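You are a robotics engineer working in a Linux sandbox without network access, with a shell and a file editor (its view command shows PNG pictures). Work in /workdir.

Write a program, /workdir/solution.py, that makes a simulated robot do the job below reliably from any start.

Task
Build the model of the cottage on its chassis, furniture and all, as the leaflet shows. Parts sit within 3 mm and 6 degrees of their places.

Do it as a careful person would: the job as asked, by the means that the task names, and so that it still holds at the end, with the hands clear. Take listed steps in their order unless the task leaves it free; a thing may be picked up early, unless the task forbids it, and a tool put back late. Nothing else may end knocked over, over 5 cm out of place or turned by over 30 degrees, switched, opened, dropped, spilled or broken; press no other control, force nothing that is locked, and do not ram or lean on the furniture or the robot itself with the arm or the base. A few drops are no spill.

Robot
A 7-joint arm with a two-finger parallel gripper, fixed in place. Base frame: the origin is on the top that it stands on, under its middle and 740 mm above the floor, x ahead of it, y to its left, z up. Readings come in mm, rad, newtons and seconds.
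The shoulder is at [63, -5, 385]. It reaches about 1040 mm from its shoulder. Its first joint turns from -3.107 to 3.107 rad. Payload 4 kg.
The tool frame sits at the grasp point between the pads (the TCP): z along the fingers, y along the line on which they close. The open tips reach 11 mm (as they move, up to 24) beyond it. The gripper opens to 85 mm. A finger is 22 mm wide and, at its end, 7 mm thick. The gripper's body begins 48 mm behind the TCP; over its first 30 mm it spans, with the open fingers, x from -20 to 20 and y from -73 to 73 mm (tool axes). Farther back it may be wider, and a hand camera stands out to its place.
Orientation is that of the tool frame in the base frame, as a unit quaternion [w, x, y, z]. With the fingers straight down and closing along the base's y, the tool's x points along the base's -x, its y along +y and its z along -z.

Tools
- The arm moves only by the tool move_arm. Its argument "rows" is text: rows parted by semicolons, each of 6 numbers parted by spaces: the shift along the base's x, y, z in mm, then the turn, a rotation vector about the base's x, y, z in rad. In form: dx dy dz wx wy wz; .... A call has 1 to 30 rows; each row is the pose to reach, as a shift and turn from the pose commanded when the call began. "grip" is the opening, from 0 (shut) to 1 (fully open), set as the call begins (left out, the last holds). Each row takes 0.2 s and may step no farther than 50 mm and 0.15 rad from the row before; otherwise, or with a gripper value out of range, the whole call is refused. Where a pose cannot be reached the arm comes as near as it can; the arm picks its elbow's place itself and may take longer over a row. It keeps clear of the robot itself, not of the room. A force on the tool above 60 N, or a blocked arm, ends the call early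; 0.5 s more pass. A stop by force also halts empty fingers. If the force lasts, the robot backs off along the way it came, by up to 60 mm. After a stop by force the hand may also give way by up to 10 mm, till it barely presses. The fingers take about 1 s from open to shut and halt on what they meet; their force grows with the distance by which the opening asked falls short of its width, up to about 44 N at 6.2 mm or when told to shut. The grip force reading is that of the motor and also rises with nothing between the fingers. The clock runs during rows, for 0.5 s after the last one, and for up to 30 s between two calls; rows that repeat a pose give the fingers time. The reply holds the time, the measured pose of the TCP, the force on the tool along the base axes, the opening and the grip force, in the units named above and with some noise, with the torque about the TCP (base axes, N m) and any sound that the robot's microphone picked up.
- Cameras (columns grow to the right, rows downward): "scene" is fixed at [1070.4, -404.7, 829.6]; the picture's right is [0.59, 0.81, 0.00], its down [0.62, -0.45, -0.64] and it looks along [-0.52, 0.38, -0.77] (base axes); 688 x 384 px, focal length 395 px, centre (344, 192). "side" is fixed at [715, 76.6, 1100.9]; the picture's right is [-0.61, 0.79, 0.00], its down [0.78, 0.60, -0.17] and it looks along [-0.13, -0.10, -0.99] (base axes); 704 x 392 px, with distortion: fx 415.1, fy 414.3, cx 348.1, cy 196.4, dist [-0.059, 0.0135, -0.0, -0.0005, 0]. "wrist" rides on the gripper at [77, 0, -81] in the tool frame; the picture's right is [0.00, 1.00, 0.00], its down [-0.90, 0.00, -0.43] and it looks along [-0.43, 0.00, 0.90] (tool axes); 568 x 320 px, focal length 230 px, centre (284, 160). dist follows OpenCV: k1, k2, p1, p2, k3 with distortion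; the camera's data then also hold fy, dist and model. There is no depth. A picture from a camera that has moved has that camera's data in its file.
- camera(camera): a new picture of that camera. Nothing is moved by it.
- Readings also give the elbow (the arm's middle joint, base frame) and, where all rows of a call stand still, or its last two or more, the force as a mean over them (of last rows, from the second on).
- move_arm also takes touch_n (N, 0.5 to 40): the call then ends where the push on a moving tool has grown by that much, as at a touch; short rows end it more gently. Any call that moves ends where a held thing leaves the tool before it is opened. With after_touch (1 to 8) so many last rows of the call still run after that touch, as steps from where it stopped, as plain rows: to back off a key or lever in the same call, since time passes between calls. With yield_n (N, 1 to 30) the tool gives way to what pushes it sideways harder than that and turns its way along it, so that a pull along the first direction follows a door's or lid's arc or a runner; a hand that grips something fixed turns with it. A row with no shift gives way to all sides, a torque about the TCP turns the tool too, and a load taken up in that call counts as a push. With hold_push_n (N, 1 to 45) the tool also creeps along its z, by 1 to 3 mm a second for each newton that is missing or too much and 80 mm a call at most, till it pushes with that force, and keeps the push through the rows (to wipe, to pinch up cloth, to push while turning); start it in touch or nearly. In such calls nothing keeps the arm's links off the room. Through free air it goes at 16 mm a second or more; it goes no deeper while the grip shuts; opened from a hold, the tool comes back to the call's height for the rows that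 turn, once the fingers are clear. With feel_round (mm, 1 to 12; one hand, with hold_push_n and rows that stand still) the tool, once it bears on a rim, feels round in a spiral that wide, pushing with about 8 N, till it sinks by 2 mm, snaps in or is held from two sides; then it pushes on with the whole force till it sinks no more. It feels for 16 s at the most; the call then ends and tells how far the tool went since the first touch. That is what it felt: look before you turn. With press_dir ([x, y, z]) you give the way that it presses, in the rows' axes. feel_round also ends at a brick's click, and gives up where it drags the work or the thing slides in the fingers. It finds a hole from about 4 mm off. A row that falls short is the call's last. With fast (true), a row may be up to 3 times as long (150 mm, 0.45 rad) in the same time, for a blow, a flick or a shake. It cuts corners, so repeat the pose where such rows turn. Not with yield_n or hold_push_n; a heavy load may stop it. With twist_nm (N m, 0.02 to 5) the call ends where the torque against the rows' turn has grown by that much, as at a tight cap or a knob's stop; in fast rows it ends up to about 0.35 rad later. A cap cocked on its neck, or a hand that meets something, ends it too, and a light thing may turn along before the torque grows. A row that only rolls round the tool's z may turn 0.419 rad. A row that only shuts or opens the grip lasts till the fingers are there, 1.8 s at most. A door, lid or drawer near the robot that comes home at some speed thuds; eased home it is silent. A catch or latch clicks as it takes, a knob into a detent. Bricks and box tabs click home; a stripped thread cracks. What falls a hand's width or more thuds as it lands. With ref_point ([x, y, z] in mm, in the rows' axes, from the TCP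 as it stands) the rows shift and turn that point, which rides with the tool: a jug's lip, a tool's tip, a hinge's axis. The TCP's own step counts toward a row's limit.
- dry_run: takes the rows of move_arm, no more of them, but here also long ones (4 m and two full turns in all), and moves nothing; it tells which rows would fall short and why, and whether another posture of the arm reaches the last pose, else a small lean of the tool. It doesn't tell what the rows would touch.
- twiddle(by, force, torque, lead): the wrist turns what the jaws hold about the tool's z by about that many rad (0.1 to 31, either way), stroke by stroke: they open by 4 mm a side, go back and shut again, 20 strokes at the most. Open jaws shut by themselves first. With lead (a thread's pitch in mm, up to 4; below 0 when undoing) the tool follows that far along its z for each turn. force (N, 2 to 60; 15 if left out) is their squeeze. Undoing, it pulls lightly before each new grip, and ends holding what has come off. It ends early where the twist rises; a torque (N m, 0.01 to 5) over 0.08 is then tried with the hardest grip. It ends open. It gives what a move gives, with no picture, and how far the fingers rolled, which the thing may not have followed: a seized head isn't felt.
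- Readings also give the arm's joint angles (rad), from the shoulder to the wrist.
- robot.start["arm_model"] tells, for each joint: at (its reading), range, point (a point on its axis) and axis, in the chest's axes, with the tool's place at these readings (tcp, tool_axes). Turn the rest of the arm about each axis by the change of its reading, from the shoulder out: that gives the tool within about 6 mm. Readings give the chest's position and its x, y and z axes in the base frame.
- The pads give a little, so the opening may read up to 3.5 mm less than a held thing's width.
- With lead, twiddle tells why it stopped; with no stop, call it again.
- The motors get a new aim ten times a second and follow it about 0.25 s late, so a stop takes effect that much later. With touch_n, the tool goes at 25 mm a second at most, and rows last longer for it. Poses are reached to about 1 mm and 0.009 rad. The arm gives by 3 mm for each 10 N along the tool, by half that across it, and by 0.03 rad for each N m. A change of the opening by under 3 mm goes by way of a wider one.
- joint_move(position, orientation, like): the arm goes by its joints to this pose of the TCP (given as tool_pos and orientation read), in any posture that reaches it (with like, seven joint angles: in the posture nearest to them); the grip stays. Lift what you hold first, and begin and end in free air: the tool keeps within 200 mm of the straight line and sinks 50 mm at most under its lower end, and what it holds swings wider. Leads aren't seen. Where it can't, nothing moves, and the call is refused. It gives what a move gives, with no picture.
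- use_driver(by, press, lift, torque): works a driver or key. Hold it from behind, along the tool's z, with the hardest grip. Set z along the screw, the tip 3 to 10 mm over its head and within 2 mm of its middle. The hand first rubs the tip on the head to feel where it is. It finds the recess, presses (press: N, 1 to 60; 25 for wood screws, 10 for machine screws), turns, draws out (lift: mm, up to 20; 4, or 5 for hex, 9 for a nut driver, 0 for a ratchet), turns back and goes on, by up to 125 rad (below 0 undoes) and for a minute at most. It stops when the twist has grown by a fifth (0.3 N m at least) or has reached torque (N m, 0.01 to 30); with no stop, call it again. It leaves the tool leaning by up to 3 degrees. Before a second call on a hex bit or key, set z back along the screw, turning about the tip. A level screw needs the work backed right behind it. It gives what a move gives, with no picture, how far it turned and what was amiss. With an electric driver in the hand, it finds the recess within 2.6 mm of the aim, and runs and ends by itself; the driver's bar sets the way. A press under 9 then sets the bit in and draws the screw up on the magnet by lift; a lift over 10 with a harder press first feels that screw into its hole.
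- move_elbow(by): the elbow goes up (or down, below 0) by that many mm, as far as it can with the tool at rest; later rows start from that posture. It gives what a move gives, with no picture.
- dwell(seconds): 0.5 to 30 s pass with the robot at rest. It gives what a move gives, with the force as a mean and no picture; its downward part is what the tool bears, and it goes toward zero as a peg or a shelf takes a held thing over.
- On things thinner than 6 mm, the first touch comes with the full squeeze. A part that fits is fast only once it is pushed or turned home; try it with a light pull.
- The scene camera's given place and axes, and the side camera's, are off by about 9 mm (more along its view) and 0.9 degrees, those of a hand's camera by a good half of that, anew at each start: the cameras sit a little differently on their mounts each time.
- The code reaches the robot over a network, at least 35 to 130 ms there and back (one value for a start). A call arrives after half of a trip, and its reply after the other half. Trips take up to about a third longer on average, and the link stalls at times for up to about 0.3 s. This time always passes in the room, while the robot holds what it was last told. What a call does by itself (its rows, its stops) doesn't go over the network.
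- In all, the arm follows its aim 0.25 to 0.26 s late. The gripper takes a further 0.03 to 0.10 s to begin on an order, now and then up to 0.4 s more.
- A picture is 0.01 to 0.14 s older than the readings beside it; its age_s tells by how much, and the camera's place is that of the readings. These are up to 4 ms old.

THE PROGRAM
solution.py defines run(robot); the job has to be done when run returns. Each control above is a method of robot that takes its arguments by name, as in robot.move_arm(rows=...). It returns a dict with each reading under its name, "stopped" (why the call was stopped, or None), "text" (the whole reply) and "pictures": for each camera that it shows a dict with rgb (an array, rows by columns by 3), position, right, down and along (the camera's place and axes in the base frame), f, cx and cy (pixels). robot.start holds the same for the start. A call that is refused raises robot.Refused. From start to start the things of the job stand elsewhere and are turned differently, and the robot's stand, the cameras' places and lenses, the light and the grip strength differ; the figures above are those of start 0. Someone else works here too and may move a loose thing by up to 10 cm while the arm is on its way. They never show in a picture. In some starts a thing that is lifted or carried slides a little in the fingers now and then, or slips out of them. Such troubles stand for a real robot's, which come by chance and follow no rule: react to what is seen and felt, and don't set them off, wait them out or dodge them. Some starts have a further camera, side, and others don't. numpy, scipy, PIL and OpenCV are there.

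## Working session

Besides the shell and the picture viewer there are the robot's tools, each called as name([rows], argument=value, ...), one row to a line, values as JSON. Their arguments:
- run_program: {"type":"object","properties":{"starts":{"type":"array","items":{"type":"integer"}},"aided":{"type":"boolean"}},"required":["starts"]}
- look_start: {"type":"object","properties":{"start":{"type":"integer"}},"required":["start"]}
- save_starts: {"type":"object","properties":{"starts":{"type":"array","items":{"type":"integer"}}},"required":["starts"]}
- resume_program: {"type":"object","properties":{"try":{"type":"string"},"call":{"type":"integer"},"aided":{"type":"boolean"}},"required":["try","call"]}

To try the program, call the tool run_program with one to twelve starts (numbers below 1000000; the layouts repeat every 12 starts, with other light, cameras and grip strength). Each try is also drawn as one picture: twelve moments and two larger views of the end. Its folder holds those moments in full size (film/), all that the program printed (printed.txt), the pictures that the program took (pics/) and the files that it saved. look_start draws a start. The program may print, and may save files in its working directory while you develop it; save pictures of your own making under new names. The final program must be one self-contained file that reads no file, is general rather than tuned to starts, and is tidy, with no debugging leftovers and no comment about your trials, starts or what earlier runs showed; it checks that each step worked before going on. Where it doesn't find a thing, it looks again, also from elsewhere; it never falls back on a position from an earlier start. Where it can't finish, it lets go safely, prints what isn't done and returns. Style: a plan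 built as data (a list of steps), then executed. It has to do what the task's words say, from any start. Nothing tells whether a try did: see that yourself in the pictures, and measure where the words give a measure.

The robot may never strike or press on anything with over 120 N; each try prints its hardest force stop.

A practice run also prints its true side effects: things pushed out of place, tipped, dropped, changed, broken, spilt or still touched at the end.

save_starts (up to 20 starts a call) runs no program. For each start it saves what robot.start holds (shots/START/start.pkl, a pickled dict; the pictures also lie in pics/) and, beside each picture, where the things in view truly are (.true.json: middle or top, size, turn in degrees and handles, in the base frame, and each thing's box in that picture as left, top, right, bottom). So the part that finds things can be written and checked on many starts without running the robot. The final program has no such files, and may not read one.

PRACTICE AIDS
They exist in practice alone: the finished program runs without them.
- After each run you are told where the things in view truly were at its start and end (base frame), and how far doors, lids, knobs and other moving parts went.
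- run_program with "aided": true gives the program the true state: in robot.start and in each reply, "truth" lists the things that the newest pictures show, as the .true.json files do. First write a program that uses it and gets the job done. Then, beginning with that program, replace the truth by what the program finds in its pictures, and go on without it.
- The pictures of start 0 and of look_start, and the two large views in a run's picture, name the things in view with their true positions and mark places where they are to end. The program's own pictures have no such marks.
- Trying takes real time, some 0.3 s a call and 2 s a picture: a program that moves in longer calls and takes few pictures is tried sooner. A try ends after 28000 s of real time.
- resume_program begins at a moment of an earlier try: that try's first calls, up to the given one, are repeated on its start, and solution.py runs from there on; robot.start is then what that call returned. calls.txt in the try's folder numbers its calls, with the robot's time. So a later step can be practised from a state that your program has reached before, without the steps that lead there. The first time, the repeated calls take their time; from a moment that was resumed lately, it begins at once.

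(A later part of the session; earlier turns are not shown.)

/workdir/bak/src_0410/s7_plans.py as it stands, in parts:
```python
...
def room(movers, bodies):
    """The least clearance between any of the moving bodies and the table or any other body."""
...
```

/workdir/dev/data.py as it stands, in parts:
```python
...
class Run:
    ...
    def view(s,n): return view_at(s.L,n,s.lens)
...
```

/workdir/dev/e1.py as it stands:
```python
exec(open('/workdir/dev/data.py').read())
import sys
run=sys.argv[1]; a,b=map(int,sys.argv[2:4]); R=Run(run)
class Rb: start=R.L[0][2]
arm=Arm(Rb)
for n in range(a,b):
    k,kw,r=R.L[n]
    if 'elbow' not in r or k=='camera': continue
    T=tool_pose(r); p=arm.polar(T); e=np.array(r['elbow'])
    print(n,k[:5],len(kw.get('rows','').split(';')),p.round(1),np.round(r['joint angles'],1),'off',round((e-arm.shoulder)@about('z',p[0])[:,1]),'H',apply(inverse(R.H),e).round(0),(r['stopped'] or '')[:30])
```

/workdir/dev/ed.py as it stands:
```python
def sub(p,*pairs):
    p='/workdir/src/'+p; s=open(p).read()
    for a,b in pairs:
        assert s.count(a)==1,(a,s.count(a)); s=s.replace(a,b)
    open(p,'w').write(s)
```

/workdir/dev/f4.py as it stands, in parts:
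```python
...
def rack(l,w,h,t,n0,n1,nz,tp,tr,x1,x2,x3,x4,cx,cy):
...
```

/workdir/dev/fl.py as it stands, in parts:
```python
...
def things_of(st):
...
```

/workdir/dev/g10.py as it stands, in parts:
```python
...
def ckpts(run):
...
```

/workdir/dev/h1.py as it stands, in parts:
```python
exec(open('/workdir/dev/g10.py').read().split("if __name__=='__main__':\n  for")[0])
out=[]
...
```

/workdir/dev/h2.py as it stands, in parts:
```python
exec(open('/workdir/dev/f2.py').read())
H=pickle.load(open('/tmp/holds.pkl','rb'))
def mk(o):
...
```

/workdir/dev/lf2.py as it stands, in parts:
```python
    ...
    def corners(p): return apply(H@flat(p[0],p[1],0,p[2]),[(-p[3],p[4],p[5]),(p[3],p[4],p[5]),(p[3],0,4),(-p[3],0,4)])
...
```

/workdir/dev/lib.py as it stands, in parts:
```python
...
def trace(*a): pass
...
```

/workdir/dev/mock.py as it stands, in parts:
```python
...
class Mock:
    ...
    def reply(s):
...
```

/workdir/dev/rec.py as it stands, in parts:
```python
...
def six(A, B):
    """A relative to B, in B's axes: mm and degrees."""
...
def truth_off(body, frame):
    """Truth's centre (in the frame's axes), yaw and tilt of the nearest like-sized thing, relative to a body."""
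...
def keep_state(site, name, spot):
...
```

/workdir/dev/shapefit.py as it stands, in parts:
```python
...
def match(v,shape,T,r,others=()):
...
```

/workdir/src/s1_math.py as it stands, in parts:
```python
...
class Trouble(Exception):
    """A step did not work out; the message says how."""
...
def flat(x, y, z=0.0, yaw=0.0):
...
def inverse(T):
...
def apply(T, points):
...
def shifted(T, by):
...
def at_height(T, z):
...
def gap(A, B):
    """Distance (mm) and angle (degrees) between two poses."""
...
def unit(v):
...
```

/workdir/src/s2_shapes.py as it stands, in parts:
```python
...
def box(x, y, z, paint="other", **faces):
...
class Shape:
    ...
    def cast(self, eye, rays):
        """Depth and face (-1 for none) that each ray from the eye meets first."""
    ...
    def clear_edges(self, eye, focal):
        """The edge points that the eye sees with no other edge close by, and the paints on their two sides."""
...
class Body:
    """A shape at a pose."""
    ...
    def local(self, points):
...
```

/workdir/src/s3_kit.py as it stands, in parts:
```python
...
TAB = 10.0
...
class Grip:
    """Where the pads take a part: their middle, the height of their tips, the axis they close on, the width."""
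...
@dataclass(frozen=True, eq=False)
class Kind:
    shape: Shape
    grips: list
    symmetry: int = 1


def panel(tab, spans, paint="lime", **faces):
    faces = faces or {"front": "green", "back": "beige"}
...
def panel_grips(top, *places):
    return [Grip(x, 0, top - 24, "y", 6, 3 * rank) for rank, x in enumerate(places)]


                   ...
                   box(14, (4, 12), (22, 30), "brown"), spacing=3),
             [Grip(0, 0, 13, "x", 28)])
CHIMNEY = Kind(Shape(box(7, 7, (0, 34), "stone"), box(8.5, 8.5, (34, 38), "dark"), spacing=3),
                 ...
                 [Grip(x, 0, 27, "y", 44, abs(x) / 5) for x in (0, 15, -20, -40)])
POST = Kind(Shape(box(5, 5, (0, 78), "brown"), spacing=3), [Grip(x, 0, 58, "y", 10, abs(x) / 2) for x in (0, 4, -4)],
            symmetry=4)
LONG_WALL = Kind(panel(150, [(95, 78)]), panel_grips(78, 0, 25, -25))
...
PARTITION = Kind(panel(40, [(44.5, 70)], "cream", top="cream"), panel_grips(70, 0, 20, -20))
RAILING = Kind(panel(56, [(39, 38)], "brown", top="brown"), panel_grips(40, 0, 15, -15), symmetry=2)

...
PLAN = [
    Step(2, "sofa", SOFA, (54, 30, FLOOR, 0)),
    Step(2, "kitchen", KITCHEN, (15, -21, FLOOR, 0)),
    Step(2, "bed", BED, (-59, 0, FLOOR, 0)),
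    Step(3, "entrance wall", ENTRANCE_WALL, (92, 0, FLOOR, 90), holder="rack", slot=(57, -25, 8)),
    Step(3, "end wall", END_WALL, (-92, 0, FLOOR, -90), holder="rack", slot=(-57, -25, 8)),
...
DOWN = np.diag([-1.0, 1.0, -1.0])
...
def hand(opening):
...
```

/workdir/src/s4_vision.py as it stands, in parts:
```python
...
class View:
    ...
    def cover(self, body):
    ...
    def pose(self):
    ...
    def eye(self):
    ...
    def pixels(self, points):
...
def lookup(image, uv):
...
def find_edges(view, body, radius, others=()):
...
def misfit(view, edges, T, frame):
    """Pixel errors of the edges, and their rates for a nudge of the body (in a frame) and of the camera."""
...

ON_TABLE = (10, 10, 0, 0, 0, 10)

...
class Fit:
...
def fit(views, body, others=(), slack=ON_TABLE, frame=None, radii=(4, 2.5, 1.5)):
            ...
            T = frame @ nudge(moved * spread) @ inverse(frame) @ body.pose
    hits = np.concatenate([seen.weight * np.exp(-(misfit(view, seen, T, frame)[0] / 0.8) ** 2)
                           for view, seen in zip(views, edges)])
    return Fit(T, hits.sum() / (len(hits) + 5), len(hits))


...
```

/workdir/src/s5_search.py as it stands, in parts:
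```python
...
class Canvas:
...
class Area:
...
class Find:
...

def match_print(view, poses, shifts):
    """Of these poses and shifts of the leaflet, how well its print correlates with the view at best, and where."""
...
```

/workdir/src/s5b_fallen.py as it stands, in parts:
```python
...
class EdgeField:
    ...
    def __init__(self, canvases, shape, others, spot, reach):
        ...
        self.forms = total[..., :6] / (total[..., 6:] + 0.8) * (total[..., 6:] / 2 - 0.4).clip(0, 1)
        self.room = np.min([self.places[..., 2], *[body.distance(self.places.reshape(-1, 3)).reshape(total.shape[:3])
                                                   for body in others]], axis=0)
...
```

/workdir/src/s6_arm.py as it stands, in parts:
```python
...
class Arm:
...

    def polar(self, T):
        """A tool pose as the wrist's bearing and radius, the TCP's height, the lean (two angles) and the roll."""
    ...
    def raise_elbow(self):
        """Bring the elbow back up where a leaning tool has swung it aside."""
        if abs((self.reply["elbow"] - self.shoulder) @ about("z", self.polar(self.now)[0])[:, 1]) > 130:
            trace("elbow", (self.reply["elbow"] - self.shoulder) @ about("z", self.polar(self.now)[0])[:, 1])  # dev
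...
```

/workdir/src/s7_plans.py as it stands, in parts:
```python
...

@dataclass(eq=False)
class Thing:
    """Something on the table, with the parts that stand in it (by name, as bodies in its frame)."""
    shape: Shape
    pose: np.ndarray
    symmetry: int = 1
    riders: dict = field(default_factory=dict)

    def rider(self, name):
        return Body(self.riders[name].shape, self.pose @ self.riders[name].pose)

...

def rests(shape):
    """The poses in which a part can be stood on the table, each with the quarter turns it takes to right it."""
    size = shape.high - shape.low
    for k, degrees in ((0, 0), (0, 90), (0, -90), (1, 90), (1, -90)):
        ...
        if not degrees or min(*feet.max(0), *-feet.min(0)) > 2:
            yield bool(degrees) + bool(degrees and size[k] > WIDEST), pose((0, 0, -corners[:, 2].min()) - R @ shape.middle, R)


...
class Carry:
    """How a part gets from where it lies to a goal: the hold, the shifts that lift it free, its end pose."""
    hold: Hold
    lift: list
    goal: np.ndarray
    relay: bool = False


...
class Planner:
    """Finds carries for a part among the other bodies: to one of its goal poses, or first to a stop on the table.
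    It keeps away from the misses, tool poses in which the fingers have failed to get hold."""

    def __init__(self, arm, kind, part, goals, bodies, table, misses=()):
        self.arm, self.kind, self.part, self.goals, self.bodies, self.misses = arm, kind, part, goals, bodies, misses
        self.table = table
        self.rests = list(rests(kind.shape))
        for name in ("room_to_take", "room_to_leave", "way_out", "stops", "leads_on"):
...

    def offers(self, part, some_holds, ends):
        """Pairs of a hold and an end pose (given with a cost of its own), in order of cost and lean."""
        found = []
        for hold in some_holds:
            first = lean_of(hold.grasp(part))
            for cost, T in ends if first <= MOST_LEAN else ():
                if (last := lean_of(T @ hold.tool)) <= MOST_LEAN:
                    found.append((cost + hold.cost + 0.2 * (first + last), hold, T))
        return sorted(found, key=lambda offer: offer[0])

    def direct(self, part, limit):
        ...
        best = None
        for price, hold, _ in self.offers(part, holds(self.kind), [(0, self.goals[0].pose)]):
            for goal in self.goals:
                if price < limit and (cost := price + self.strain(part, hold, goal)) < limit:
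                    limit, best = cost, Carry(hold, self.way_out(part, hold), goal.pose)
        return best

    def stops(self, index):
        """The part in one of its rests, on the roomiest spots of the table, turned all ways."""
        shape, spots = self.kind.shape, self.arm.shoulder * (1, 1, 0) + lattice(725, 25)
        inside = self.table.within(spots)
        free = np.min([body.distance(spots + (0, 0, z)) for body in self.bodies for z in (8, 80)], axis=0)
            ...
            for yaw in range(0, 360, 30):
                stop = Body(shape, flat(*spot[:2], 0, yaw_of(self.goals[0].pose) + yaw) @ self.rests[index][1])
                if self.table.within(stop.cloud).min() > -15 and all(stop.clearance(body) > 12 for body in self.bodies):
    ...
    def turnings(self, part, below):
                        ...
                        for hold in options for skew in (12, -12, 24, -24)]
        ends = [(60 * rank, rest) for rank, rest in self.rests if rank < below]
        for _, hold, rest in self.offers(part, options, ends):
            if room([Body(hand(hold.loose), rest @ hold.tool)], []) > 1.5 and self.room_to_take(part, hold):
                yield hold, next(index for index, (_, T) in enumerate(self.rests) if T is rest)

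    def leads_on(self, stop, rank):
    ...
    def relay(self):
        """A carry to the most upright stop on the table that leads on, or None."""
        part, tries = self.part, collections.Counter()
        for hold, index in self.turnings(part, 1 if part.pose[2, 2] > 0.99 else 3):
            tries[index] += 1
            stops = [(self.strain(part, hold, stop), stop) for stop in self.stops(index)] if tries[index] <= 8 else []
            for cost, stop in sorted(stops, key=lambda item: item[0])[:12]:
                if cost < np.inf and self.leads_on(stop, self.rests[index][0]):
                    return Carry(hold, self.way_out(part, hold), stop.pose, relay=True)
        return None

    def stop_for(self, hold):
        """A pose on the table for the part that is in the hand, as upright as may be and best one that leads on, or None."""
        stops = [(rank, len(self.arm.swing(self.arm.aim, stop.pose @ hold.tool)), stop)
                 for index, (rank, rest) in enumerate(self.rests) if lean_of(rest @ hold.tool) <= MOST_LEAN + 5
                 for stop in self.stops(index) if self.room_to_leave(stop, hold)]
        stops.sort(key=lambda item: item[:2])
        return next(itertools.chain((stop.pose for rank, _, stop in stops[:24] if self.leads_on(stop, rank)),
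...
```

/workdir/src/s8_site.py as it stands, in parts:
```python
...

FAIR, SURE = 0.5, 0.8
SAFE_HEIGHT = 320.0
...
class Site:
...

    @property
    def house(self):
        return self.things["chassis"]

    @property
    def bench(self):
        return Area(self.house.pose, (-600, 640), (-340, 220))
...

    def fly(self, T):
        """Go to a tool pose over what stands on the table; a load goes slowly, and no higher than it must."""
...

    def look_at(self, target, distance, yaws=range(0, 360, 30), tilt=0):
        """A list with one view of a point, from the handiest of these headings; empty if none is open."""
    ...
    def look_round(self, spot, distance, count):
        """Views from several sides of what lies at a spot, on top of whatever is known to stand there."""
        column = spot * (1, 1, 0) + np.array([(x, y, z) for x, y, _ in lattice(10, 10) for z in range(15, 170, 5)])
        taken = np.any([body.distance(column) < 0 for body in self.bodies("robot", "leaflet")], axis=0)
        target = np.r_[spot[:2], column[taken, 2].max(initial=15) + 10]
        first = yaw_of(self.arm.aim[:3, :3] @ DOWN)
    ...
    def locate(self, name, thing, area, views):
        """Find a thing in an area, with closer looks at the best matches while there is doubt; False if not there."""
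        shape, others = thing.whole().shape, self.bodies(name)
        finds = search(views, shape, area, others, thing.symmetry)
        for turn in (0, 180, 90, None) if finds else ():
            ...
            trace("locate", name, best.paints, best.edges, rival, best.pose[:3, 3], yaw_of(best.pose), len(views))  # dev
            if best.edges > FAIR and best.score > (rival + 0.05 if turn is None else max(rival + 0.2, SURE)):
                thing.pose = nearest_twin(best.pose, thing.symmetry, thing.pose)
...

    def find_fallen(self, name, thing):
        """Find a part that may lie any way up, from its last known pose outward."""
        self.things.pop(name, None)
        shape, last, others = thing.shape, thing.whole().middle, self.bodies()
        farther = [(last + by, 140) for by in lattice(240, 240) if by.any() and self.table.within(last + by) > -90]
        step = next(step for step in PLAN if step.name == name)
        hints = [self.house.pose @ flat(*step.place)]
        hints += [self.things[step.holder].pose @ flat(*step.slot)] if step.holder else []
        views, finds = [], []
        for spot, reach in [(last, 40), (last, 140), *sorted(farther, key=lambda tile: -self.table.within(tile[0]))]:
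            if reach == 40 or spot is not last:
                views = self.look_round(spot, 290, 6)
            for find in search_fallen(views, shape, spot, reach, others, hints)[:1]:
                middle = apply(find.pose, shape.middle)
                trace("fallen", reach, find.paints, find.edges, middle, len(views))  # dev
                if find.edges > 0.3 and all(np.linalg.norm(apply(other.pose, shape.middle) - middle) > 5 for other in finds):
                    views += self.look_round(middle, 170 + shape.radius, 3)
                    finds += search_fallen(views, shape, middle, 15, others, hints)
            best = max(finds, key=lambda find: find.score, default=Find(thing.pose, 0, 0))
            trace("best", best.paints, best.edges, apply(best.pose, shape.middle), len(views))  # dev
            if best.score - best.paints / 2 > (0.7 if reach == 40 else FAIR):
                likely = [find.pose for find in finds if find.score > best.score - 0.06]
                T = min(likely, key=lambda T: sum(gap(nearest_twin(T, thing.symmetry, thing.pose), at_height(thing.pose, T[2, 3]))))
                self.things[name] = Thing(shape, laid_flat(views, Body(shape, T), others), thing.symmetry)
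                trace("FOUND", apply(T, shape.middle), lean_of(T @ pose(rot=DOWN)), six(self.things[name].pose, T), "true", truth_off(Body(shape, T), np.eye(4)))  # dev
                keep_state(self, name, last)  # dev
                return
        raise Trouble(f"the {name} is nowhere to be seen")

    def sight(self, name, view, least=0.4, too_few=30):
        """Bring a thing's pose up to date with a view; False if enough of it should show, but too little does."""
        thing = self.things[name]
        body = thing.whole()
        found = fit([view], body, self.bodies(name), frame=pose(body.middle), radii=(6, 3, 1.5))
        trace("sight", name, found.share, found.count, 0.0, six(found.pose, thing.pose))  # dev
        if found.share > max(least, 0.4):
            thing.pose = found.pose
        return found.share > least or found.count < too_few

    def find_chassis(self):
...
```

```bash
cd /workdir; cat dev/data.py | head -70; cat > dev/b2.py <<'E'
exec(open('/workdir/dev/g10.py').read().split("if __na"+"me__")[0])
import re
def feats(v,body,others):
    f=fit([v],body,others,frame=pose(body.middle),radii=(6,3,1.5)); b=Body(body.shape,f.pose)
    e=find_edges(v,b,1.5,others); err=misfit(v,e,f.pose,f.pose)[0]; hit=e.weight*np.exp(-(err/0.8)**2)
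    picked,before,after=b.shape.clear_edges(b.local(v.eye),v.focal)
    key={tuple(p):(a,c) for p,a,c in zip(b.shape.points[picked],before,after)}
    pairs=[key[tuple(p)] for p in e.points]
    uv=v.pixels(apply(f.pose,e.points))
    bright=np.max([np.linalg.norm(lookup(v.light,uv+k*e.across),axis=1) for k in (-2,2)],axis=0) if len(uv) else np.zeros(0)
    return dict(share=f.share,hit=hit,pairs=pairs,bright=bright,pose=f.pose,cast=v.lens.cast[2],w=e.weight,err=err)
res=[]; rng=np.random.default_rng(0)
for run in sys.argv[2:]:
    R=Run(run); cks=ckpts(run)
    for l in R.lines:
        m=re.match(r'#(\d+) sight chassis ([\d.]+) (\d+)',l)
        if not m or int(m[3])<30: continue
        n=int(m[1]); ck=[c for c in cks if c['n']<=n][-1]
        idx=[s.name for s in PLAN].index(ck['step'])
        if idx<14 and rng.random()>0.15: continue
        nxt=[x for x in R.lines if x.startswith(f'#{n} hold')]
        if not nxt or n not in R.cams: continue
        th=things_of({'things':{k:v[:2] for k,v in ck['things'].items()}}); v=R.view(n); v.cover(th['leaflet'].whole())
        h=[o for o in HOLDS if o['run']==run and o['n']==n] if (HOLDS:=globals().get('HOLDS') or pickle.load(open('/tmp/holds.pkl','rb'))) else []
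        if not h: continue
        v.cover(Body(STEP[ck['step']].kind.shape,v.carrier@h[0]['held']))
        body=th['chassis'].whole(); others=[b for k,t in th.items() if k not in('chassis',ck['step']) for b in t.pieces(ck['step'])]
        o=dict(run=run,n=n,step=ck['step'],logged=float(m[2]),true=feats(v,body,others),false=[])
        for k in range(3):
            a=rng.uniform(0,6.283); d=rng.uniform(15,80)
            T=turned(shifted(body.pose,(d*np.cos(a),d*np.sin(a),0)),rng.normal()*4,body.middle)
            f=feats(v,Body(body.shape,T),others)
            if gap(f['pose'],body.pose)[0]>4: o['false'].append(f)
        res.append(o)
pickle.dump(res,open(f'/tmp/b2_{sys.argv[1]}.pkl','wb')); print(len(res))
E
(python dev/b2.py 0 023_start{168,170,172,174,176,178} & python dev/b2.py 1 023_start{169,171,173,175,177,179}; wait) 2>&1 | tail
```

```text
exec(open('/workdir/dev/lib.py').read())
import re,collections
def calls(run):
    out=[]
    with open(f'/workdir/runs/{run}/calls.pkl','rb') as f:
        while True:
            try: out.append(pickle.load(f))
            except (EOFError,pickle.UnpicklingError): return out
def lens_of(run):
    l=[l for l in open(f'/workdir/runs/{run}/trace.txt') if 'calibrated' in l][-1]
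    v=np.array(re.findall(r'\[([^\]]*)\]',l)[-1].split(),float); return Lens(MOUNT@nudge(np.r_[v[:3],np.radians(v[3:])]))
def view_at(L,n,lens):
    r=[L[i][2] for i in range(n) if 'tool_pos' in L[i][2]][-1]; p=L[n][2]['pictures']['wrist']
    return wview(p,lens,r['tool_pos'],r['grip_width'])
def six(A,B):
    D=inverse(B)@A; return np.r_[D[:3,3],np.degrees(rotvec(D))]
def vecs(l): return [np.array(x.split(),float) for x in re.findall(r'\[([-\d. ]+)\]',l)]
class Run:
    def __init__(s,run):
        s.name=run; s.L=calls(run); s.lens=lens_of(run); s.lines=[l.rstrip() for l in open(f'/workdir/runs/{run}/trace.txt')]
        l=[l for l in s.lines if 'calibrated' in l][-1]; s.ncal=int(l.split()[0][1:]); s.H=flat(*vecs(l)[0][:2],0,float(l.split(']')[1].split()[0]))
        s.cams=[n for n,(k,kw,r) in enumerate(s.L) if k=='camera' and kw['camera']=='wrist']
        balance([s.view(n) for n in s.cams if n<=s.ncal],s.H)
        s.first=int([l for l in s.lines if ' locate ' in l][0].split()[0][1:])
        l=[l for l in s.lines if ' leaflet ' in l][-1]; s.nleaf=int(l.split()[0][1:]); s.leaflet=s.H@flat(*vecs(l)[0][:2],0,float(l.split()[-1]))
        s.bench=Area(s.H,(-600,640),(-340,220))
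    def view(s,n): return view_at(s.L,n,s.lens)
    def survey(s): return [s.view(n) for n in s.cams if s.nleaf<n<=s.first]
    def at(s,step,tag):
        cur=None; out=[]
        for l in s.lines:
            w=l.split()
            if len(w)<2: continue
            if w[1]=='=====': cur=' '.join(w[2:-1])
            elif cur==step and w[1]==tag: out.append((int(w[0][1:]),l))
        return out
59
68
```

```bash
cd /workdir; cat > dev/b3.py <<'E'
import pickle,numpy as np,collections
R=sum([pickle.load(open(f'/tmp/b2_{k}.pkl','rb')) for k in (0,1)],[])
st=collections.defaultdict(list); sf=collections.defaultdict(list)
for o in R:
    for p,h in zip(o['true']['pairs'],o['true']['hit']): st[tuple(sorted(map(str,p)))].append(h)
    for f in o['false']:
        for p,h in zip(f['pairs'],f['hit']): sf[tuple(sorted(map(str,p)))].append(h)
for k in sorted(st,key=lambda k:-len(st[k]))[:24]: print(k,len(st[k]),round(np.mean(st[k]),2),round(np.mean(sf[k]),2))
b=np.concatenate([o['true']['bright'] for o in R]); h=np.concatenate([o['true']['hit'] for o in R])
for lo,hi in zip([0,.02,.04,.07,.12,.2,.4],[.02,.04,.07,.12,.2,.4,3]): k=(b>=lo)&(b<hi); print(lo,k.sum(),h[k].mean().round(2))
def ev(label,wf):
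    t=np.array([(f['hit']@wf(f))/(wf(f).sum()+5) for f in [o['true'] for o in R]])
    F=np.array([(f['hit']@wf(f))/(wf(f).sum()+5) for o in R for f in o['false'] if len(f['hit'])>=30])
    print(label,'true',np.percentile(t,[0,2,5,10,25,50]).round(2),'false',np.percentile(F,[50,75,90,95,98,100]).round(2))
ev('base',lambda f:np.ones(len(f['hit'])))
for w in (0.5,0.2): ev(f'same {w}',lambda f:np.array([w if a==b else 1 for a,b in f['pairs']]))
for w in (0.05,0.1,0.2): ev(f'bright {w}',lambda f:np.clip(f['bright']/w,0,1))
ev('both',lambda f:np.clip(f['bright']/0.1,0,1)*np.array([0.3 if a==b else 1 for a,b in f['pairs']]))
E
python dev/b3.py
```

```text
('gravel', 'outside') 5938 0.81 0.16
('hole', 'wood') 2897 0.92 0.07
('outside', 'tile') 2879 0.49 0.13
('gravel', 'wood') 2259 0.81 0.15
('green', 'wood') 2159 0.51 0.18
('tile', 'tile') 1723 0.51 0.15
('beige', 'lime') 1595 0.77 0.13
('beige', 'wood') 1548 0.64 0.15
('gravel', 'other') 1512 0.57 0.16
('orange', 'orange') 1386 0.51 0.12
('other', 'outside') 1371 0.29 0.15
('other', 'tile') 1317 0.54 0.17
('lime', 'outside') 1186 0.83 0.13
('brown', 'wood') 1088 0.75 0.14
('gravel', 'hole') 1042 0.84 0.07
('green', 'lime') 1017 0.55 0.1
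('wood', 'wood') 1009 0.9 0.16
('cream', 'wood') 925 0.56 0.1
('brown', 'brown') 885 0.61 0.13
('lime', 'wood') 879 0.7 0.14
('beige', 'cream') 808 0.56 0.09
('cream', 'cream') 712 0.91 0.1
('counter', 'wood') 660 0.63 0.11
('outside', 'wood') 569 0.93 0.15
0 743 0.19
0.02 1916 0.36
0.04 2612 0.46
0.07 4038 0.55
0.12 6631 0.67
0.2 8952 0.64
0.4 21136 0.74
base true [0.31 0.39 0.45 0.49 0.54 0.63] false [0.11 0.15 0.22 0.28 0.32 0.64]
same 0.5 true [0.22 0.36 0.41 0.46 0.54 0.63] false [0.11 0.15 0.22 0.29 0.33 0.67]
same 0.2 true [0.16 0.35 0.39 0.45 0.53 0.64] false [0.11 0.15 0.23 0.29 0.34 0.68]
bright 0.05 true [0.31 0.4  0.46 0.5  0.56 0.64] false [0.12 0.15 0.22 0.28 0.33 0.64]
bright 0.1 true [0.31 0.4  0.46 0.51 0.58 0.66] false [0.12 0.15 0.22 0.28 0.33 0.64]
bright 0.2 true [0.31 0.39 0.46 0.51 0.58 0.68] false [0.12 0.16 0.22 0.27 0.34 0.64]
both true [0.18 0.35 0.42 0.5  0.57 0.66] false [0.11 0.15 0.23 0.29 0.33 0.68]
```

```bash
cd /workdir; python dev/e1.py 023_start176 172 184 | cut -c1-170; python dev/e1.py 023_start177 540 549 | cut -c1-170; cat dev/e2.py; python dev/e2.py 023 | cut -c1-250
```

```text
172 move_ 1 [-62.5 280.9  88.3   0.6  -0.9  31.7] [-1.4  1.3 -0.4  2.3  0.4 -1.2  0.5] off -123 H [ 11. 100. 513.] 
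173 move_ 22 [-65.3 709.5 114.6   0.5   0.3 -55.3] [-1.2  1.4 -0.4  0.5 -0.1  1.6 -1. ] off -43 H [ 13.  33. 458.] 
175 move_ 4 [-63.6 696.1  81.7   0.5   0.3 -57. ] [-1.2  1.4 -0.4  0.6 -0.1  1.5 -1. ] off -49 H [ 15.  27. 460.] 
176 joint 1 [-63.7 694.4  80.6   0.5   0.3 -57. ] [-1.2  1.4 -0.4  0.6 -0.1  1.5 -1. ] off -46 H [ 18.  27. 462.] 
177 move_ 3 [-62.6 686.6  57.8   0.5   0.3 -58. ] [-1.2  1.4 -0.4  0.7 -0.1  1.4 -1. ] off -49 H [ 19.  21. 456.] 
178 move_ 1 [-62.6 686.7  57.8   0.5   0.3 -58. ] [-1.2  1.4 -0.4  0.7 -0.1  1.4 -1. ] off -49 H [ 19.  21. 456.] 
179 move_ 3 [-62.6 686.3  73.7   0.5   0.3 -58.1] [-1.2  1.4 -0.4  0.7 -0.1  1.4 -1. ] off -50 H [ 22.  25. 467.] 
180 move_ 26 [-97.9 376.4 172.8   0.9   0.3  82.5] [-2.4  1.3 -1.1  2.1  0.4  0.5  1. ] off -264 H [141. 472. 514.] stopped in row 22: the arm was
181 move_ 1 [-97.9 376.3 172.9   0.9   0.3  82.5] [-1.9  0.9 -0.3  2.1 -1.   0.8  2.3] off -75 H [111. 285. 663.] 
182 move_ 12 [-79.  428.7 121.5   0.9  -0.2  78.4] [-1.8  1.1 -0.6  1.9 -1.3  0.5  2.8] off -148 H [ 32. 246. 566.] 
183 joint 1 [-78.8 430.  121.7   0.9  -0.2  78.3] [-1.8  1.1 -0.6  1.9 -1.3  0.5  2.8] off -151 H [ 30. 248. 566.] 
540 move_ 13 [-41.3 479.  104.3  -0.8  -0.7 -45.6] [-0.2  1.3  0.8  1.7 -0.6 -0.3 -0.6] off 194 H [ 276. -265.  480.] stopped in row 13: the force o
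541 move_ 2 [-41.3 479.  104.2  -0.8  -0.7 -45.6] [-0.2  1.3  0.8  1.7 -0.6 -0.3 -0.6] off 194 H [ 276. -265.  480.] 
542 move_ 7 [-35.6 440.1 140.1  -0.8  -0.6 -51.8] [-0.1  1.2  0.9  1.9 -0.6 -0.3 -0.6] off 206 H [ 335. -269.  513.] 
543 joint 1 [-35.7 438.4 139.1  -0.8  -0.7 -51.1] [-0.1  1.2  0.9  1.9 -0.6 -0.3 -0.6] off 199 H [ 330. -263.  515.] 
544 move_ 1 [-35.7 438.1 139.2  -0.8  -0.7 -51.1] [-0.1  1.2  0.9  1.9 -0.6 -0.3 -0.6] off 203 H [ 332. -266.  514.] 
545 move_ 1 [-35.7 438.  139.5  -0.8  -0.7 -51.2] [-0.4  1.1  0.3  1.9 -1.  -0.7  0.1] off 70 H [ 218. -196.  590.] 
546 move_ 25 [-93.5 625.  179.5   1.2   0.1 -82.6] [-2.1  1.8 -1.6  1.1 -2.6 -1.   1.5] off -182 H [ 38. 353. 314.] stopped in row 24: the arm was
547 move_ 1 [-93.5 625.4 180.3   1.2   0.1 -82.6] [-2.1  1.8 -1.6  1.1 -2.6 -1.   1.5] off -182 H [ 38. 353. 314.] 
548 move_ 1 [-93.5 624.2 179.5   1.2   0.1 -82.8] [-2.   1.6 -1.2  1.1 -3.  -1.   1.7] off -178 H [ 31. 349. 378.] 
exec(open('/workdir/dev/data.py').read())
for d in sorted(glob.glob(f'/workdir/runs/{sys.argv[1]}*')):
    run=d.split('/')[-1]; R=Run(run)
    class Rb: start=R.L[0][2]
    arm=Arm(Rb); out=[]; ymax=-1e9
    for n,(k,kw,r) in enumerate(R.L):
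        if 'elbow' not in r or k=='camera': continue
        T=tool_pose(r); p=arm.polar(T); e=np.array(r['elbow']); off=(e-arm.shoulder)@about('z',p[0])[:,1]; y=apply(inverse(R.H),e)[1]; ymax=max(y,ymax)
        if abs(off)>170 or 'blocked' in (r['stopped'] or ''): out.append(f'#{n} off {off:.0f} lean {lean_of(T):.0f} y {y:.0f} z {e[2]:.0f}'+('!!' if 'blocked' in (r['stopped'] or '') else ''))
    print(run,'shoulder y',apply(inverse(R.H),arm.shoulder)[1].round(),'ymax',round(ymax),'; '.join(out[:8]))
023_start168 shoulder y 198.0 ymax 351 
023_start169 shoulder y 167.0 ymax 269 #10 off -210 lean 0 y 236 z 707; #476 off 250 lean 45 y -168 z 477; #478 off 254 lean 45 y -195 z 437; #479 off 265 lean 45 y -210 z 411; #480 off 264 lean 45 y -210 z 413; #481 off 267 lean 45 y -207 z 428
023_start170 shoulder y 186.0 ymax 331 #85 off 183 lean 45 y -101 z 531; #87 off 189 lean 45 y -110 z 487; #88 off 189 lean 45 y -110 z 487; #89 off 192 lean 45 y -129 z 537; #90 off 193 lean 45 y -131 z 536; #91 off 193 lean 45 y -131 z 536; #125 of
023_start171 shoulder y 238.0 ymax 303 #10 off -177 lean 0 y 215 z 725; #337 off -192 lean 45 y 172 z 588; #339 off -202 lean 45 y 165 z 541; #340 off -203 lean 45 y 166 z 541; #341 off -193 lean 45 y 217 z 595; #342 off -190 lean 45 y 215 z 590; #34
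023_start172 shoulder y 266.0 ymax 270 #115 off 173 lean 0 y 72 z 689; #235 off 191 lean 45 y 219 z 594; #236 off 191 lean 45 y 220 z 591; #238 off 200 lean 45 y 213 z 544; #239 off 200 lean 45 y 213 z 544; #240 off 201 lean 45 y 270 z 596; #241 off 
023_start173 shoulder y 251.0 ymax 369 
023_start174 shoulder y 144.0 ymax 429 #77 off 220 lean 0 y -229 z 561; #78 off 214 lean 0 y -225 z 564; #80 off 212 lean 0 y -232 z 538; #81 off 207 lean 0 y -228 z 545; #82 off 205 lean 0 y -235 z 528; #83 off 197 lean 0 y -226 z 536; #84 off 197 l
023_start175 shoulder y 124.0 ymax 278 #244 off -213 lean 45 y 224 z 545; #246 off -219 lean 45 y 226 z 497; #247 off -227 lean 45 y 234 z 496; #248 off -219 lean 45 y 278 z 551; #249 off -216 lean 45 y 273 z 550; #250 off -216 lean 45 y 273 z 554; #
023_start176 shoulder y 171.0 ymax 472 #180 off -264 lean 52 y 472 z 514!!
023_start177 shoulder y 131.0 ymax 353 #130 off -183 lean 60 y 204 z 380; #132 off -178 lean 57 y 193 z 369; #133 off -178 lean 57 y 193 z 369; #134 off -173 lean 57 y 226 z 396; #136 off -175 lean 57 y 229 z 399; #416 off 224 lean 45 y -212 z 596; #
023_start178 shoulder y 214.0 ymax 274 #33 off 182 lean 0 y -27 z 721; #37 off -177 lean 0 y -35 z 715; #38 off -173 lean 0 y -32 z 718; #109 off -254 lean 45 y 213 z 453; #111 off -259 lean 45 y 213 z 401; #112 off -259 lean 45 y 213 z 401; #113 off
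023_start179 shoulder y 244.0 ymax 326 #89 off 182 lean 45 y -132 z 475; #91 off 191 lean 45 y -144 z 454; #92 off 187 lean 45 y -141 z 454; #93 off 190 lean 45 y -148 z 440; #94 off 189 lean 45 y -147 z 444; #95 off 189 lean 45 y -147 z 444; #96 off
```

```bash
cd /workdir; cat > /tmp/p1.py <<'E'
exec(open('/workdir/dev/ed.py').read())
# ---- kit: deeper bites, faint steps
sub('s3_kit.py',
('''class Kind:
    shape: Shape
    grips: list
    symmetry: int = 1
''','''class Kind:
    """A part's shape, its grips, how many turns of it look alike, and how clearly its edges show once it is in place."""
    shape: Shape
    grips: list
    symmetry: int = 1
    clarity: float = 1.0
'''),
('''    return [Grip(x, 0, top - 24, "y", 6, 3 * rank) for rank, x in enumerate(places)]
''','''    return [Grip(x, 0, max(top - bite, TAB + 6), "y", 6, 3 * rank + cost)
            for rank, x in enumerate(places) for bite, cost in ((31, 0), (24, 4))]
'''),
('''[Grip(0, 0, 13, "x", 28)])''','''[Grip(0, 0, 13, "x", 28)], clarity=0.65)'''),
('''POST = Kind(Shape(box(5, 5, (0, 78), "brown"), spacing=3), [Grip(x, 0, 58, "y", 10, abs(x) / 2) for x in (0, 4, -4)],
            symmetry=4)''','''POST = Kind(Shape(box(5, 5, (0, 78), "brown"), spacing=3),
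            [Grip(x, 0, tips, "y", 10, abs(x) / 2 + cost) for x in (0, 4, -4) for tips, cost in ((49, 0), (58, 4))], symmetry=4)'''),
('panel_grips(40, 0, 15, -15)','panel_grips(38, 0, 15, -15)'),
)
# ---- search: follow a held part
sub('s5_search.py',
('''def match_print(''','''def follow_slide(view, part):
    """The pose of a held part if the hand's view shows that it has slid or turned between the pads, else None."""
    tool, canvas = view.carrier, Canvas(view, part.shape)
    down = unit(-tool[2, :3] * (1, 0, 1))

    def rated(drop, slack, radii):
        found = fit([view], Body(part.shape, tool @ pose(drop * down) @ inverse(tool) @ part.pose), (), slack, tool, radii)
        body = Body(part.shape, found.pose)
        edges = find_edges(view, body, 1.5)
        error, rates, _ = misfit(view, edges, body.pose, tool)
        telling = (rates[:, :3] @ down) ** 2
        telling /= telling.sum() + 2 * telling.max(initial=1e-9)
        return found.share + hits(error, edges) @ telling + agreement([canvas], body)[0], body

    kept = rated(0, (0.3, 0.5, 0.3, 0.3, 0.3, 0.3), (2, 1.5))[0]
    score, slid = max([rated(0, (3, 0.5, 5, 0.3, 5, 0.3), (12, 6, 3, 1.5)),
                       *[rated(drop, (1, 0.5, 2, 0.3, 4, 0.3), (5, 2.5, 1.5)) for drop in range(0, 21, 4)]],
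                      key=lambda item: item[0])
    trace("slide", kept, score, slid.middle - part.middle, gap(slid.pose, part.pose)[1], "true", truth_off(part, np.eye(4)))  # dev
    moved = np.linalg.norm(slid.middle - part.middle) > 3 or gap(slid.pose, part.pose)[1] > 2.5
    return slid.pose if moved and score > kept + 0.35 else None


def match_print('''))
sub('s4_vision.py',
('''ON_TABLE = (10''','''def hits(error, edges):
    return edges.weight * np.exp(-(error / 0.8) ** 2)


ON_TABLE = (10'''),
('''    hits = np.concatenate([seen.weight * np.exp(-(misfit(view, seen, T, frame)[0] / 0.8) ** 2)
                           for view, seen in zip(views, edges)])
    return Fit(T, hits.sum() / (len(hits) + 5), len(hits))''',
'''    found = np.concatenate([hits(misfit(view, seen, T, frame)[0], seen) for view, seen in zip(views, edges)])
    return Fit(T, found.sum() / (len(found) + 5), len(found))'''))
sub('s5b_fallen.py',
('''        self.room = np.min([self.places''','''        self.forms[-1] = self.forms[:, [0, -1]] = self.forms[:, :, [0, -1]] = 0
        self.room = np.min([self.places'''))
sub('s6_arm.py',
('''[:, 1]) > 130:''','''[:, 1]) > 105:'''),
('''    def polar(self, T):''','''    @property
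    def wrist_over(self):
        """Whether the wrist has come out of a lean upside down."""
        return abs(self.angles[4]) > 1.8 and self.angles[5] < -0.2

    def polar(self, T):'''))
# ---- planner: slots
sub('s7_plans.py',
('''def rests(shape):
    """The poses in which a part can be stood on the table, each with the quarter turns it takes to right it."""
''','''@dataclass(eq=False)
class Rest:
    """A pose in which a part can be stood, the quarter turns it takes to right it, and whether it needs a slot for that."""
    pose: np.ndarray
    rank: int
    wobbly: bool


def rests(shape):
'''),
('''            yield bool(degrees) + bool(degrees and size[k] > WIDEST), pose((0, 0, -corners[:, 2].min()) - R @ shape.middle, R)
''','''            yield Rest(pose((0, 0, -corners[:, 2].min()) - R @ shape.middle, R),
                       bool(degrees) + bool(degrees and size[k] > WIDEST), np.ptp(corners[:, 2]) > 20 * size.min())
'''),
('''    """How a part gets from where it lies to a goal: the hold, the shifts that lift it free, its end pose."""
    hold: Hold
    lift: list
    goal: np.ndarray
    relay: bool = False
''','''    """How a part gets on from where it lies: the hold, the shifts that lift it free, its end pose, and what bears it there."""
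    hold: Hold
    lift: list
    goal: np.ndarray
    onto: str
'''),
('''    """Finds carries for a part among the other bodies: to one of its goal poses, or first to a stop on the table.
    It keeps away from the misses, tool poses in which the fingers have failed to get hold."""

    def __init__(self, arm, kind, part, goals, bodies, table, misses=()):
        self.arm, self.kind, self.part, self.goals, self.bodies, self.misses = arm, kind, part, goals, bodies, misses
        self.table = table
''','''    """Finds carries for a part among the other bodies: to one of its goal poses, or first to a stop on the table or in
    its slot of the rack. It keeps away from the misses, tool poses in which the fingers have failed to get hold."""

    def __init__(self, arm, kind, part, goals, slot, bodies, table, misses=()):
        self.arm, self.kind, self.part, self.goals, self.slot = arm, kind, part, goals, slot
        self.bodies, self.table, self.misses = bodies, table, misses
'''),
('''    def offers(self, part, some_holds, ends):
        """Pairs of a hold and an end pose (given with a cost of its own), in order of cost and lean."""
        found = []
        for hold in some_holds:
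            first = lean_of(hold.grasp(part))
            for cost, T in ends if first <= MOST_LEAN else ():
                if (last := lean_of(T @ hold.tool)) <= MOST_LEAN:
                    found.append((cost + hold.cost + 0.2 * (first + last), hold, T))
''','''    def offers(self, part, some_holds, some_rests):
        """Pairs of a hold and a rest to end in, each with its price for the hold, the rank and the leans; cheapest first."""
        found = []
        for hold in some_holds:
            first = lean_of(hold.grasp(part))
            for rest in some_rests if first <= MOST_LEAN else ():
                if (last := lean_of(rest.pose @ hold.tool)) <= MOST_LEAN:
                    found.append((60 * rest.rank + hold.cost + 0.2 * (first + last), hold, rest))
'''),
('''holds(self.kind), [(0, self.goals[0].pose)]):''','''holds(self.kind), self.rests[:1]):'''),
('''self.way_out(part, hold), goal.pose)
''','''self.way_out(part, hold), goal.pose, "chassis")
'''),
('''    def stops(self, index):
        """The part in one of its rests, on the roomiest spots of the table, turned all ways."""
        shape, spots = self.kind.shape, self.arm.shoulder * (1, 1, 0) + lattice(725, 25)
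''','''    def stops(self, rest):
        """The part in one of its rests, turned all ways, on the roomiest spots of the table or else along its slot."""
        shape, spots = self.kind.shape, self.arm.shoulder * (1, 1, 0) + lattice(725, 25)
        if rest.wobbly:
            found = [Body(shape, T @ rest.pose) for x in (0, 20, -20) for T in twins(self.slot @ flat(x, 0), 2)]
            return [stop for stop in found if room([stop], self.bodies) > -1]
'''),
('''@ self.rests[index][1])''','''@ rest.pose)'''),
('''        ends = [(60 * rank, rest) for rank, rest in self.rests if rank < below]
        for _, hold, rest in self.offers(part, options, ends):
            if room([Body(hand(hold.loose), rest @ hold.tool)], []) > 1.5 and self.room_to_take(part, hold):
                yield hold, next(index for index, (_, T) in enumerate(self.rests) if T is rest)
''','''        for _, hold, rest in self.offers(part, options, [rest for rest in self.rests if rest.rank < below]):
            if room([Body(hand(hold.loose), rest.pose @ hold.tool)], []) > 1.5 and self.room_to_take(part, hold):
                yield hold, rest
'''),
('''        """A carry to the most upright stop on the table that leads on, or None."""''','''        """A carry to the most upright stop that leads on, or None."""'''),
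('''        for hold, index in self.turnings(part, 1 if part.pose[2, 2] > 0.99 else 3):
            tries[index] += 1
            stops = [(self.strain(part, hold, stop), stop) for stop in self.stops(index)] if tries[index] <= 8 else []
            for cost, stop in sorted(stops, key=lambda item: item[0])[:12]:
                if cost < np.inf and self.leads_on(stop, self.rests[index][0]):
                    return Carry(hold, self.way_out(part, hold), stop.pose, relay=True)
''','''        for hold, rest in self.turnings(part, 1 if part.pose[2, 2] > 0.99 else 3):
            tries[rest] += 1
            stops = self.stops(rest) if tries[rest] <= (80 if rest.wobbly else 8) else []
            for cost, stop in sorted([(self.strain(part, hold, stop), stop) for stop in stops], key=lambda item: item[0])[:12]:
                if cost < np.inf and self.leads_on(stop, rest.rank):
                    return Carry(hold, self.way_out(part, hold), stop.pose, "rack" if rest.wobbly else "table")
'''),
('''        stops = [(rank, len(self.arm.swing(self.arm.aim, stop.pose @ hold.tool)), stop)
                 for index, (rank, rest) in enumerate(self.rests) if lean_of(rest @ hold.tool) <= MOST_LEAN + 5
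                 for stop in self.stops(index) if self.room_to_leave(stop, hold)]
''','''        stops = [(rest.rank, len(self.arm.swing(self.arm.aim, stop.pose @ hold.tool)), stop)
                 for rest in self.rests if not rest.wobbly and lean_of(rest.pose @ hold.tool) <= MOST_LEAN + 5
                 for stop in self.stops(rest) if self.room_to_leave(stop, hold)]
'''),
)
# ---- site
s=open('/workdir/src/s8_site.py').read()
a=s.index('    def fly(self, T):'); b=s.index('    def look_at(self')
s=s[:a]+'''    def route(self, T):
        """Poses that lead to a tool pose over what stands on the table; a load goes slowly, and no higher than it must."""
        arm, bodies = self.arm, self.bodies()
        least, margin, step = (LOAD_HEIGHT, 26, 20) if arm.held else (self.least_height, 20, 40)
        way = [arm.aim, *arm.swing(arm.aim, T, step)]
        if arm.held:
            way[1:-1] = [at_height(P, min(arm.aim[2, 3], T[2, 3])) for P in way[1:-1]]

        def clear_height(P):
            P = arm.lifted(P, P[2, 3] + least - room(self.movers(P), []))
            while P[2, 3] < 440 and room(self.movers(P), bodies) < margin:
                P = arm.lifted(P, P[2, 3] + 10)
            return P[2, 3]
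        needs, index = np.array([clear_height(P) for P in way]), np.arange(len(way))
        heights = (needs - step * (np.abs(index - index[:, None]) - 1).clip(0)).max(1)
        way = [arm.lifted(P, height) for P, height in zip(way, heights)]
        return through(arm.aim, way[0], step=step) + way[1:] + through(way[-1], T, step=step) + [T] * 2

    def fly(self, T, mind_wrist=False):
        """Follow the route to a tool pose, in short legs where a lean swings the elbow aside; False if given up for the wrist."""
        arm, way = self.arm, self.route(T)
        leg = 5 if max(map(lean_of, way)) > 28 else len(way)
        for first in range(0, len(way), leg):
            arm.raise_elbow()
            if mind_wrist and arm.wrist_over:
                return False
            arrived = arm.follow(way[first:first + leg])
            if arm.reply["stopped"]:
                break
        if arm.reply["stopped"] or not arrived and max(gap(arm.now, T)) > 8:
            raise Trouble("the arm was held up on its way")
        return True

    def right_wrist(self):
        """Turn back a wrist that is upside down; high up and nearly straight, that takes little room."""
        arm = self.arm
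        trace("wrist", arm.angles)  # dev
        x, y, _ = self.house.pose[:3, 3] - arm.shoulder
        bearing, roll = np.arctan2(y, x), np.copysign(np.pi / 2, -arm.angles[6])
        self.fly(arm.unpolar([np.degrees(bearing), 350, 420, 0, -0.65, np.degrees(roll)]))
        arm.take_posture(np.array([bearing, 0.15, 0, 1.86, 0, 0.5, roll]))
        trace("wrist", arm.angles)  # dev

    def travel(self, T):
        """Go to a tool pose with the arm in a good posture."""
        if not self.fly(T, mind_wrist="chassis" in self.things):
            self.right_wrist()
            self.fly(T)
        self.arm.settle(8)

    def look(self):
        """A view from the hand; a held part that has slid between the pads is followed in it."""
        view = self.arm.look()
        if "leaflet" in self.things:
            view.cover(self.things["leaflet"].whole())
        if self.arm.held:
            slid = follow_slide(view, self.load(view.carrier))
            if slid is not None:
                trace("SLID")  # dev
                self.arm.held = Body(self.arm.held.shape, self.hold.centred(inverse(view.carrier) @ slid))
            view.cover(self.load(view.carrier))
        return view

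'''+s[b:]
open('/workdir/src/s8_site.py','w').write(s)
sub('s8_site.py',
('''        """Views from several sides of what lies at a spot, on top of whatever is known to stand there."""''',
 '''        """Views from several sides of what lies at a spot, or above it on whatever is known to stand there."""'''),
('''column[taken, 2].max(initial=15) + 10]''','''max(column[taken, 2].max(initial=15) + 10, spot[2])]'''),
('''        shape, others = thing.whole().shape, self.bodies(name)
''','''        shape, others, fair = thing.whole().shape, self.bodies(name), FAINT if name == "chassis" else FAIR
'''),
('if best.edges > FAIR and','if best.edges > fair and'),
('FAIR, SURE = 0.5, 0.8','FAINT, FAIR, SURE = 0.3, 0.5, 0.8'),
('''        if found.share > max(least, 0.4):
            thing.pose = found.pose
        return found.share > least or found.count < too_few
''','''        unmoved = found.share > FAINT and max(gap(found.pose, thing.pose)) < 1.2
        if found.share > max(least, 0.4):
            thing.pose = found.pose
        return unmoved or found.share > least or found.count < too_few
'''),
)
s=open('/workdir/src/s8_site.py').read()
a=s.index('    def find_fallen(self'); b=s.index('    def sight(self')
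s=s[:a]+'''    def find_fallen(self, name, thing):
        """Find a part that may lie any way up, from its last known pose outward, till there is a sure match or no place left."""
        self.things.pop(name, None)
        shape, last, others = thing.shape, thing.whole().middle * (1, 1, 0), self.bodies()
        farther = [(last + by, 140) for by in lattice(240, 240) if by.any() and self.table.within(last + by) > -90]
        step = next(step for step in PLAN if step.name == name)
        hints = [self.house.pose @ flat(*step.place)]
        hints += [self.things[step.holder].pose @ flat(*step.slot)] if step.holder else []
        views, finds = [], [Find(thing.pose, 0, 0)]
        for spot, reach in [(last, 40), (last, 140), *sorted(farther, key=lambda tile: -self.table.within(tile[0]))]:
            if reach == 40 or spot is not last:
                first = len(views)
                views += self.look_round(spot, max(290, 240 + shape.radius), 6)
            for find in search_fallen(views[first:], shape, spot, reach, others, hints)[:1]:
                middle = apply(find.pose, shape.middle)
                trace("fallen", reach, find.paints, find.edges, middle, len(views) - first)  # dev
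                if find.edges > FAINT * step.kind.clarity and all(
                        np.linalg.norm(apply(other.pose, shape.middle) - middle) > 5 for other in finds[1:]):
                    views += self.look_round(middle, 170 + shape.radius, 3)
                    finds += search_fallen(views[first:], shape, middle, 15, others, hints)
            best = max(finds, key=lambda find: find.score)
            trace("best", best.paints, best.edges, apply(best.pose, shape.middle), len(views))  # dev
            if best.score - best.paints / 2 > 0.75:
                break
        if best.score - best.paints / 2 < FAIR * step.kind.clarity:
            raise Trouble(f"the {name} is nowhere to be seen")
        likely = [find.pose for find in finds if find.score > best.score - 0.06]
        T = min(likely, key=lambda T: sum(gap(nearest_twin(T, thing.symmetry, thing.pose), at_height(thing.pose, T[2, 3]))))
        self.things[name] = Thing(shape, laid_flat(views, Body(shape, T), others), thing.symmetry)
        trace("FOUND", apply(T, shape.middle), lean_of(T @ pose(rot=DOWN)), six(self.things[name].pose, T), "true", truth_off(Body(shape, T), np.eye(4)))  # dev
        keep_state(self, name, last)  # dev

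'''+s[b:]
open('/workdir/src/s8_site.py','w').write(s)
E
python /tmp/p1.py; grep -n "relay\|line_up\|self.insert\|def insert" src/s9_builder.py; cat dev/lib.py | head -30; cat dev/f3.py
```

```text
53:            trace("plan", lean_of(carry.hold.grasp(before)), lean_of(carry.goal @ carry.hold.tool), carry.hold.width, carry.hold.skew, carry.lift[-1], carry.relay, carry.goal[2, 2])  # dev
135:    def line_up(self, step, place):
192:    def insert(self, step, place):
193:        self.line_up(step, place)
240:        if carry.relay:
243:            self.insert(step, place)
import os; os.environ["OPENBLAS_NUM_THREADS"]="1"
import sys,os,glob,pickle,time; sys.path.insert(0,'/workdir/dev')
for _f in sorted(glob.glob('/workdir/src/s*.py')): exec(compile(open(_f).read(),_f,'exec'))
from util import save, up, mosaic
np.set_printoptions(suppress=True,linewidth=200,precision=2)
def tool_pose(reply):
    w, x, y, z = reply["orientation"]
    return pose(reply["tool_pos"], Rotation.from_quat([x, y, z, w]).as_matrix())
def rgb(v): return (np.clip(v.light,0,1)**(1/2.2)*255+.5).astype(np.uint8)
def campose(p):
    u,_,vt=np.linalg.svd(np.array([p['right'],p['down'],p['along']]).T); return pose(p['position'],u@vt)
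def trace(*a): pass
def wview(p,lens,pos,grip):
    c=pose(pos,campose(p)[:3,:3]@MOUNT[:3,:3].T); return View(p,lens,c,Body(fingers(round(grip)),c))
def survey_log(k):
    L=pickle.load(open(glob.glob(f'/workdir/runs/0[01][09]_start{k}/log.pkl')[0],'rb'))
    lens=Lens(MOUNT.copy()); V=[wview(l,lens,l['tool_pos'],l['grip']) for l in L[1:]]
    return L,None,V
def draw(v,bodies,K=2,crop=None,col=(255,0,255),size=None):
    im=rgb(v); lo=np.zeros(2,int)
    if crop is not None:
        c=v.pixels(apply(crop.pose,crop.shape.corners)); lo=np.clip(c.min(0)-8,0,v.size-12).astype(int); hi=np.clip(c.max(0)+8,lo+12,v.size).astype(int)
        im=im[lo[1]:hi[1],lo[0]:hi[0]]
        if size: K=size/(hi-lo).max()
    im=up(im,K)
    for b in bodies:
        P=apply(b.pose,b.shape.points); vis=~b.hides(v.eye,P)
        for u in (v.pixels(P[vis])-lo)*K:
            if np.abs(u).max()<5000: cv2.circle(im,tuple(u.astype(int)),1 if K>=2 else 0,col,-1)
    return im
exec(open('/workdir/dev/f2.py').read())
for run in sys.argv[1:]:
    seen=set()
    for st in states(run):
        if st['spot'] is None: continue
        try: c=case(run,st['n'])
        except Exception as e: print(run,st['n'],'skip',e); continue
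        shape=c['shape']; step=STEP[c['name']]; t=c['truth']; th=c['th']
        key=(c['name'],tuple(np.round(np.array(t['centre'])/12)) if t else st['n'])
        if key in seen: continue
        seen.add(key)
        hints=[th['chassis'].pose@flat(*step.place)]+([th[step.holder].pose@flat(*step.slot)] if step.holder else [])
        if 'post' in c['name']: t=None
        def d(f):
            m=apply(f.pose,shape.middle)
            return f'{f.paints*100:.0f}+{f.edges*100:.0f}{"?" if f.doubt else ""}'+(f' d{np.linalg.norm(m-t["centre"]):.0f} t{np.degrees(np.arccos(f.pose[2,2]))-t["tilt"]:.0f}' if t else f' {m.round()}')
        out=[]; t0=time.time(); V=c['V'][:6]
        for reach in (40,140):
            F=search_fallen(V,shape,st['spot'],reach,c['others'],hints)
            out.append(d(F[0]) if F else '-')
            if F and F[0].score-F[0].paints/2>0.7: break
        if F and np.linalg.norm(apply(F[0].pose,shape.middle)-apply(c['found'].pose,shape.middle))<25:
            F=search_fallen(V+c['V'][-3:],shape,apply(F[0].pose,shape.middle),15,c['others'],hints); out.append('close '+(d(F[0]) if F else '-'))
        print(run[-3:],st['n'],c['name'],f'away {np.linalg.norm((st["spot"]-t["centre"])[:2]):.0f}' if t else '',' | '.join(out),f'{time.time()-t0:.0f}s',flush=True)
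```

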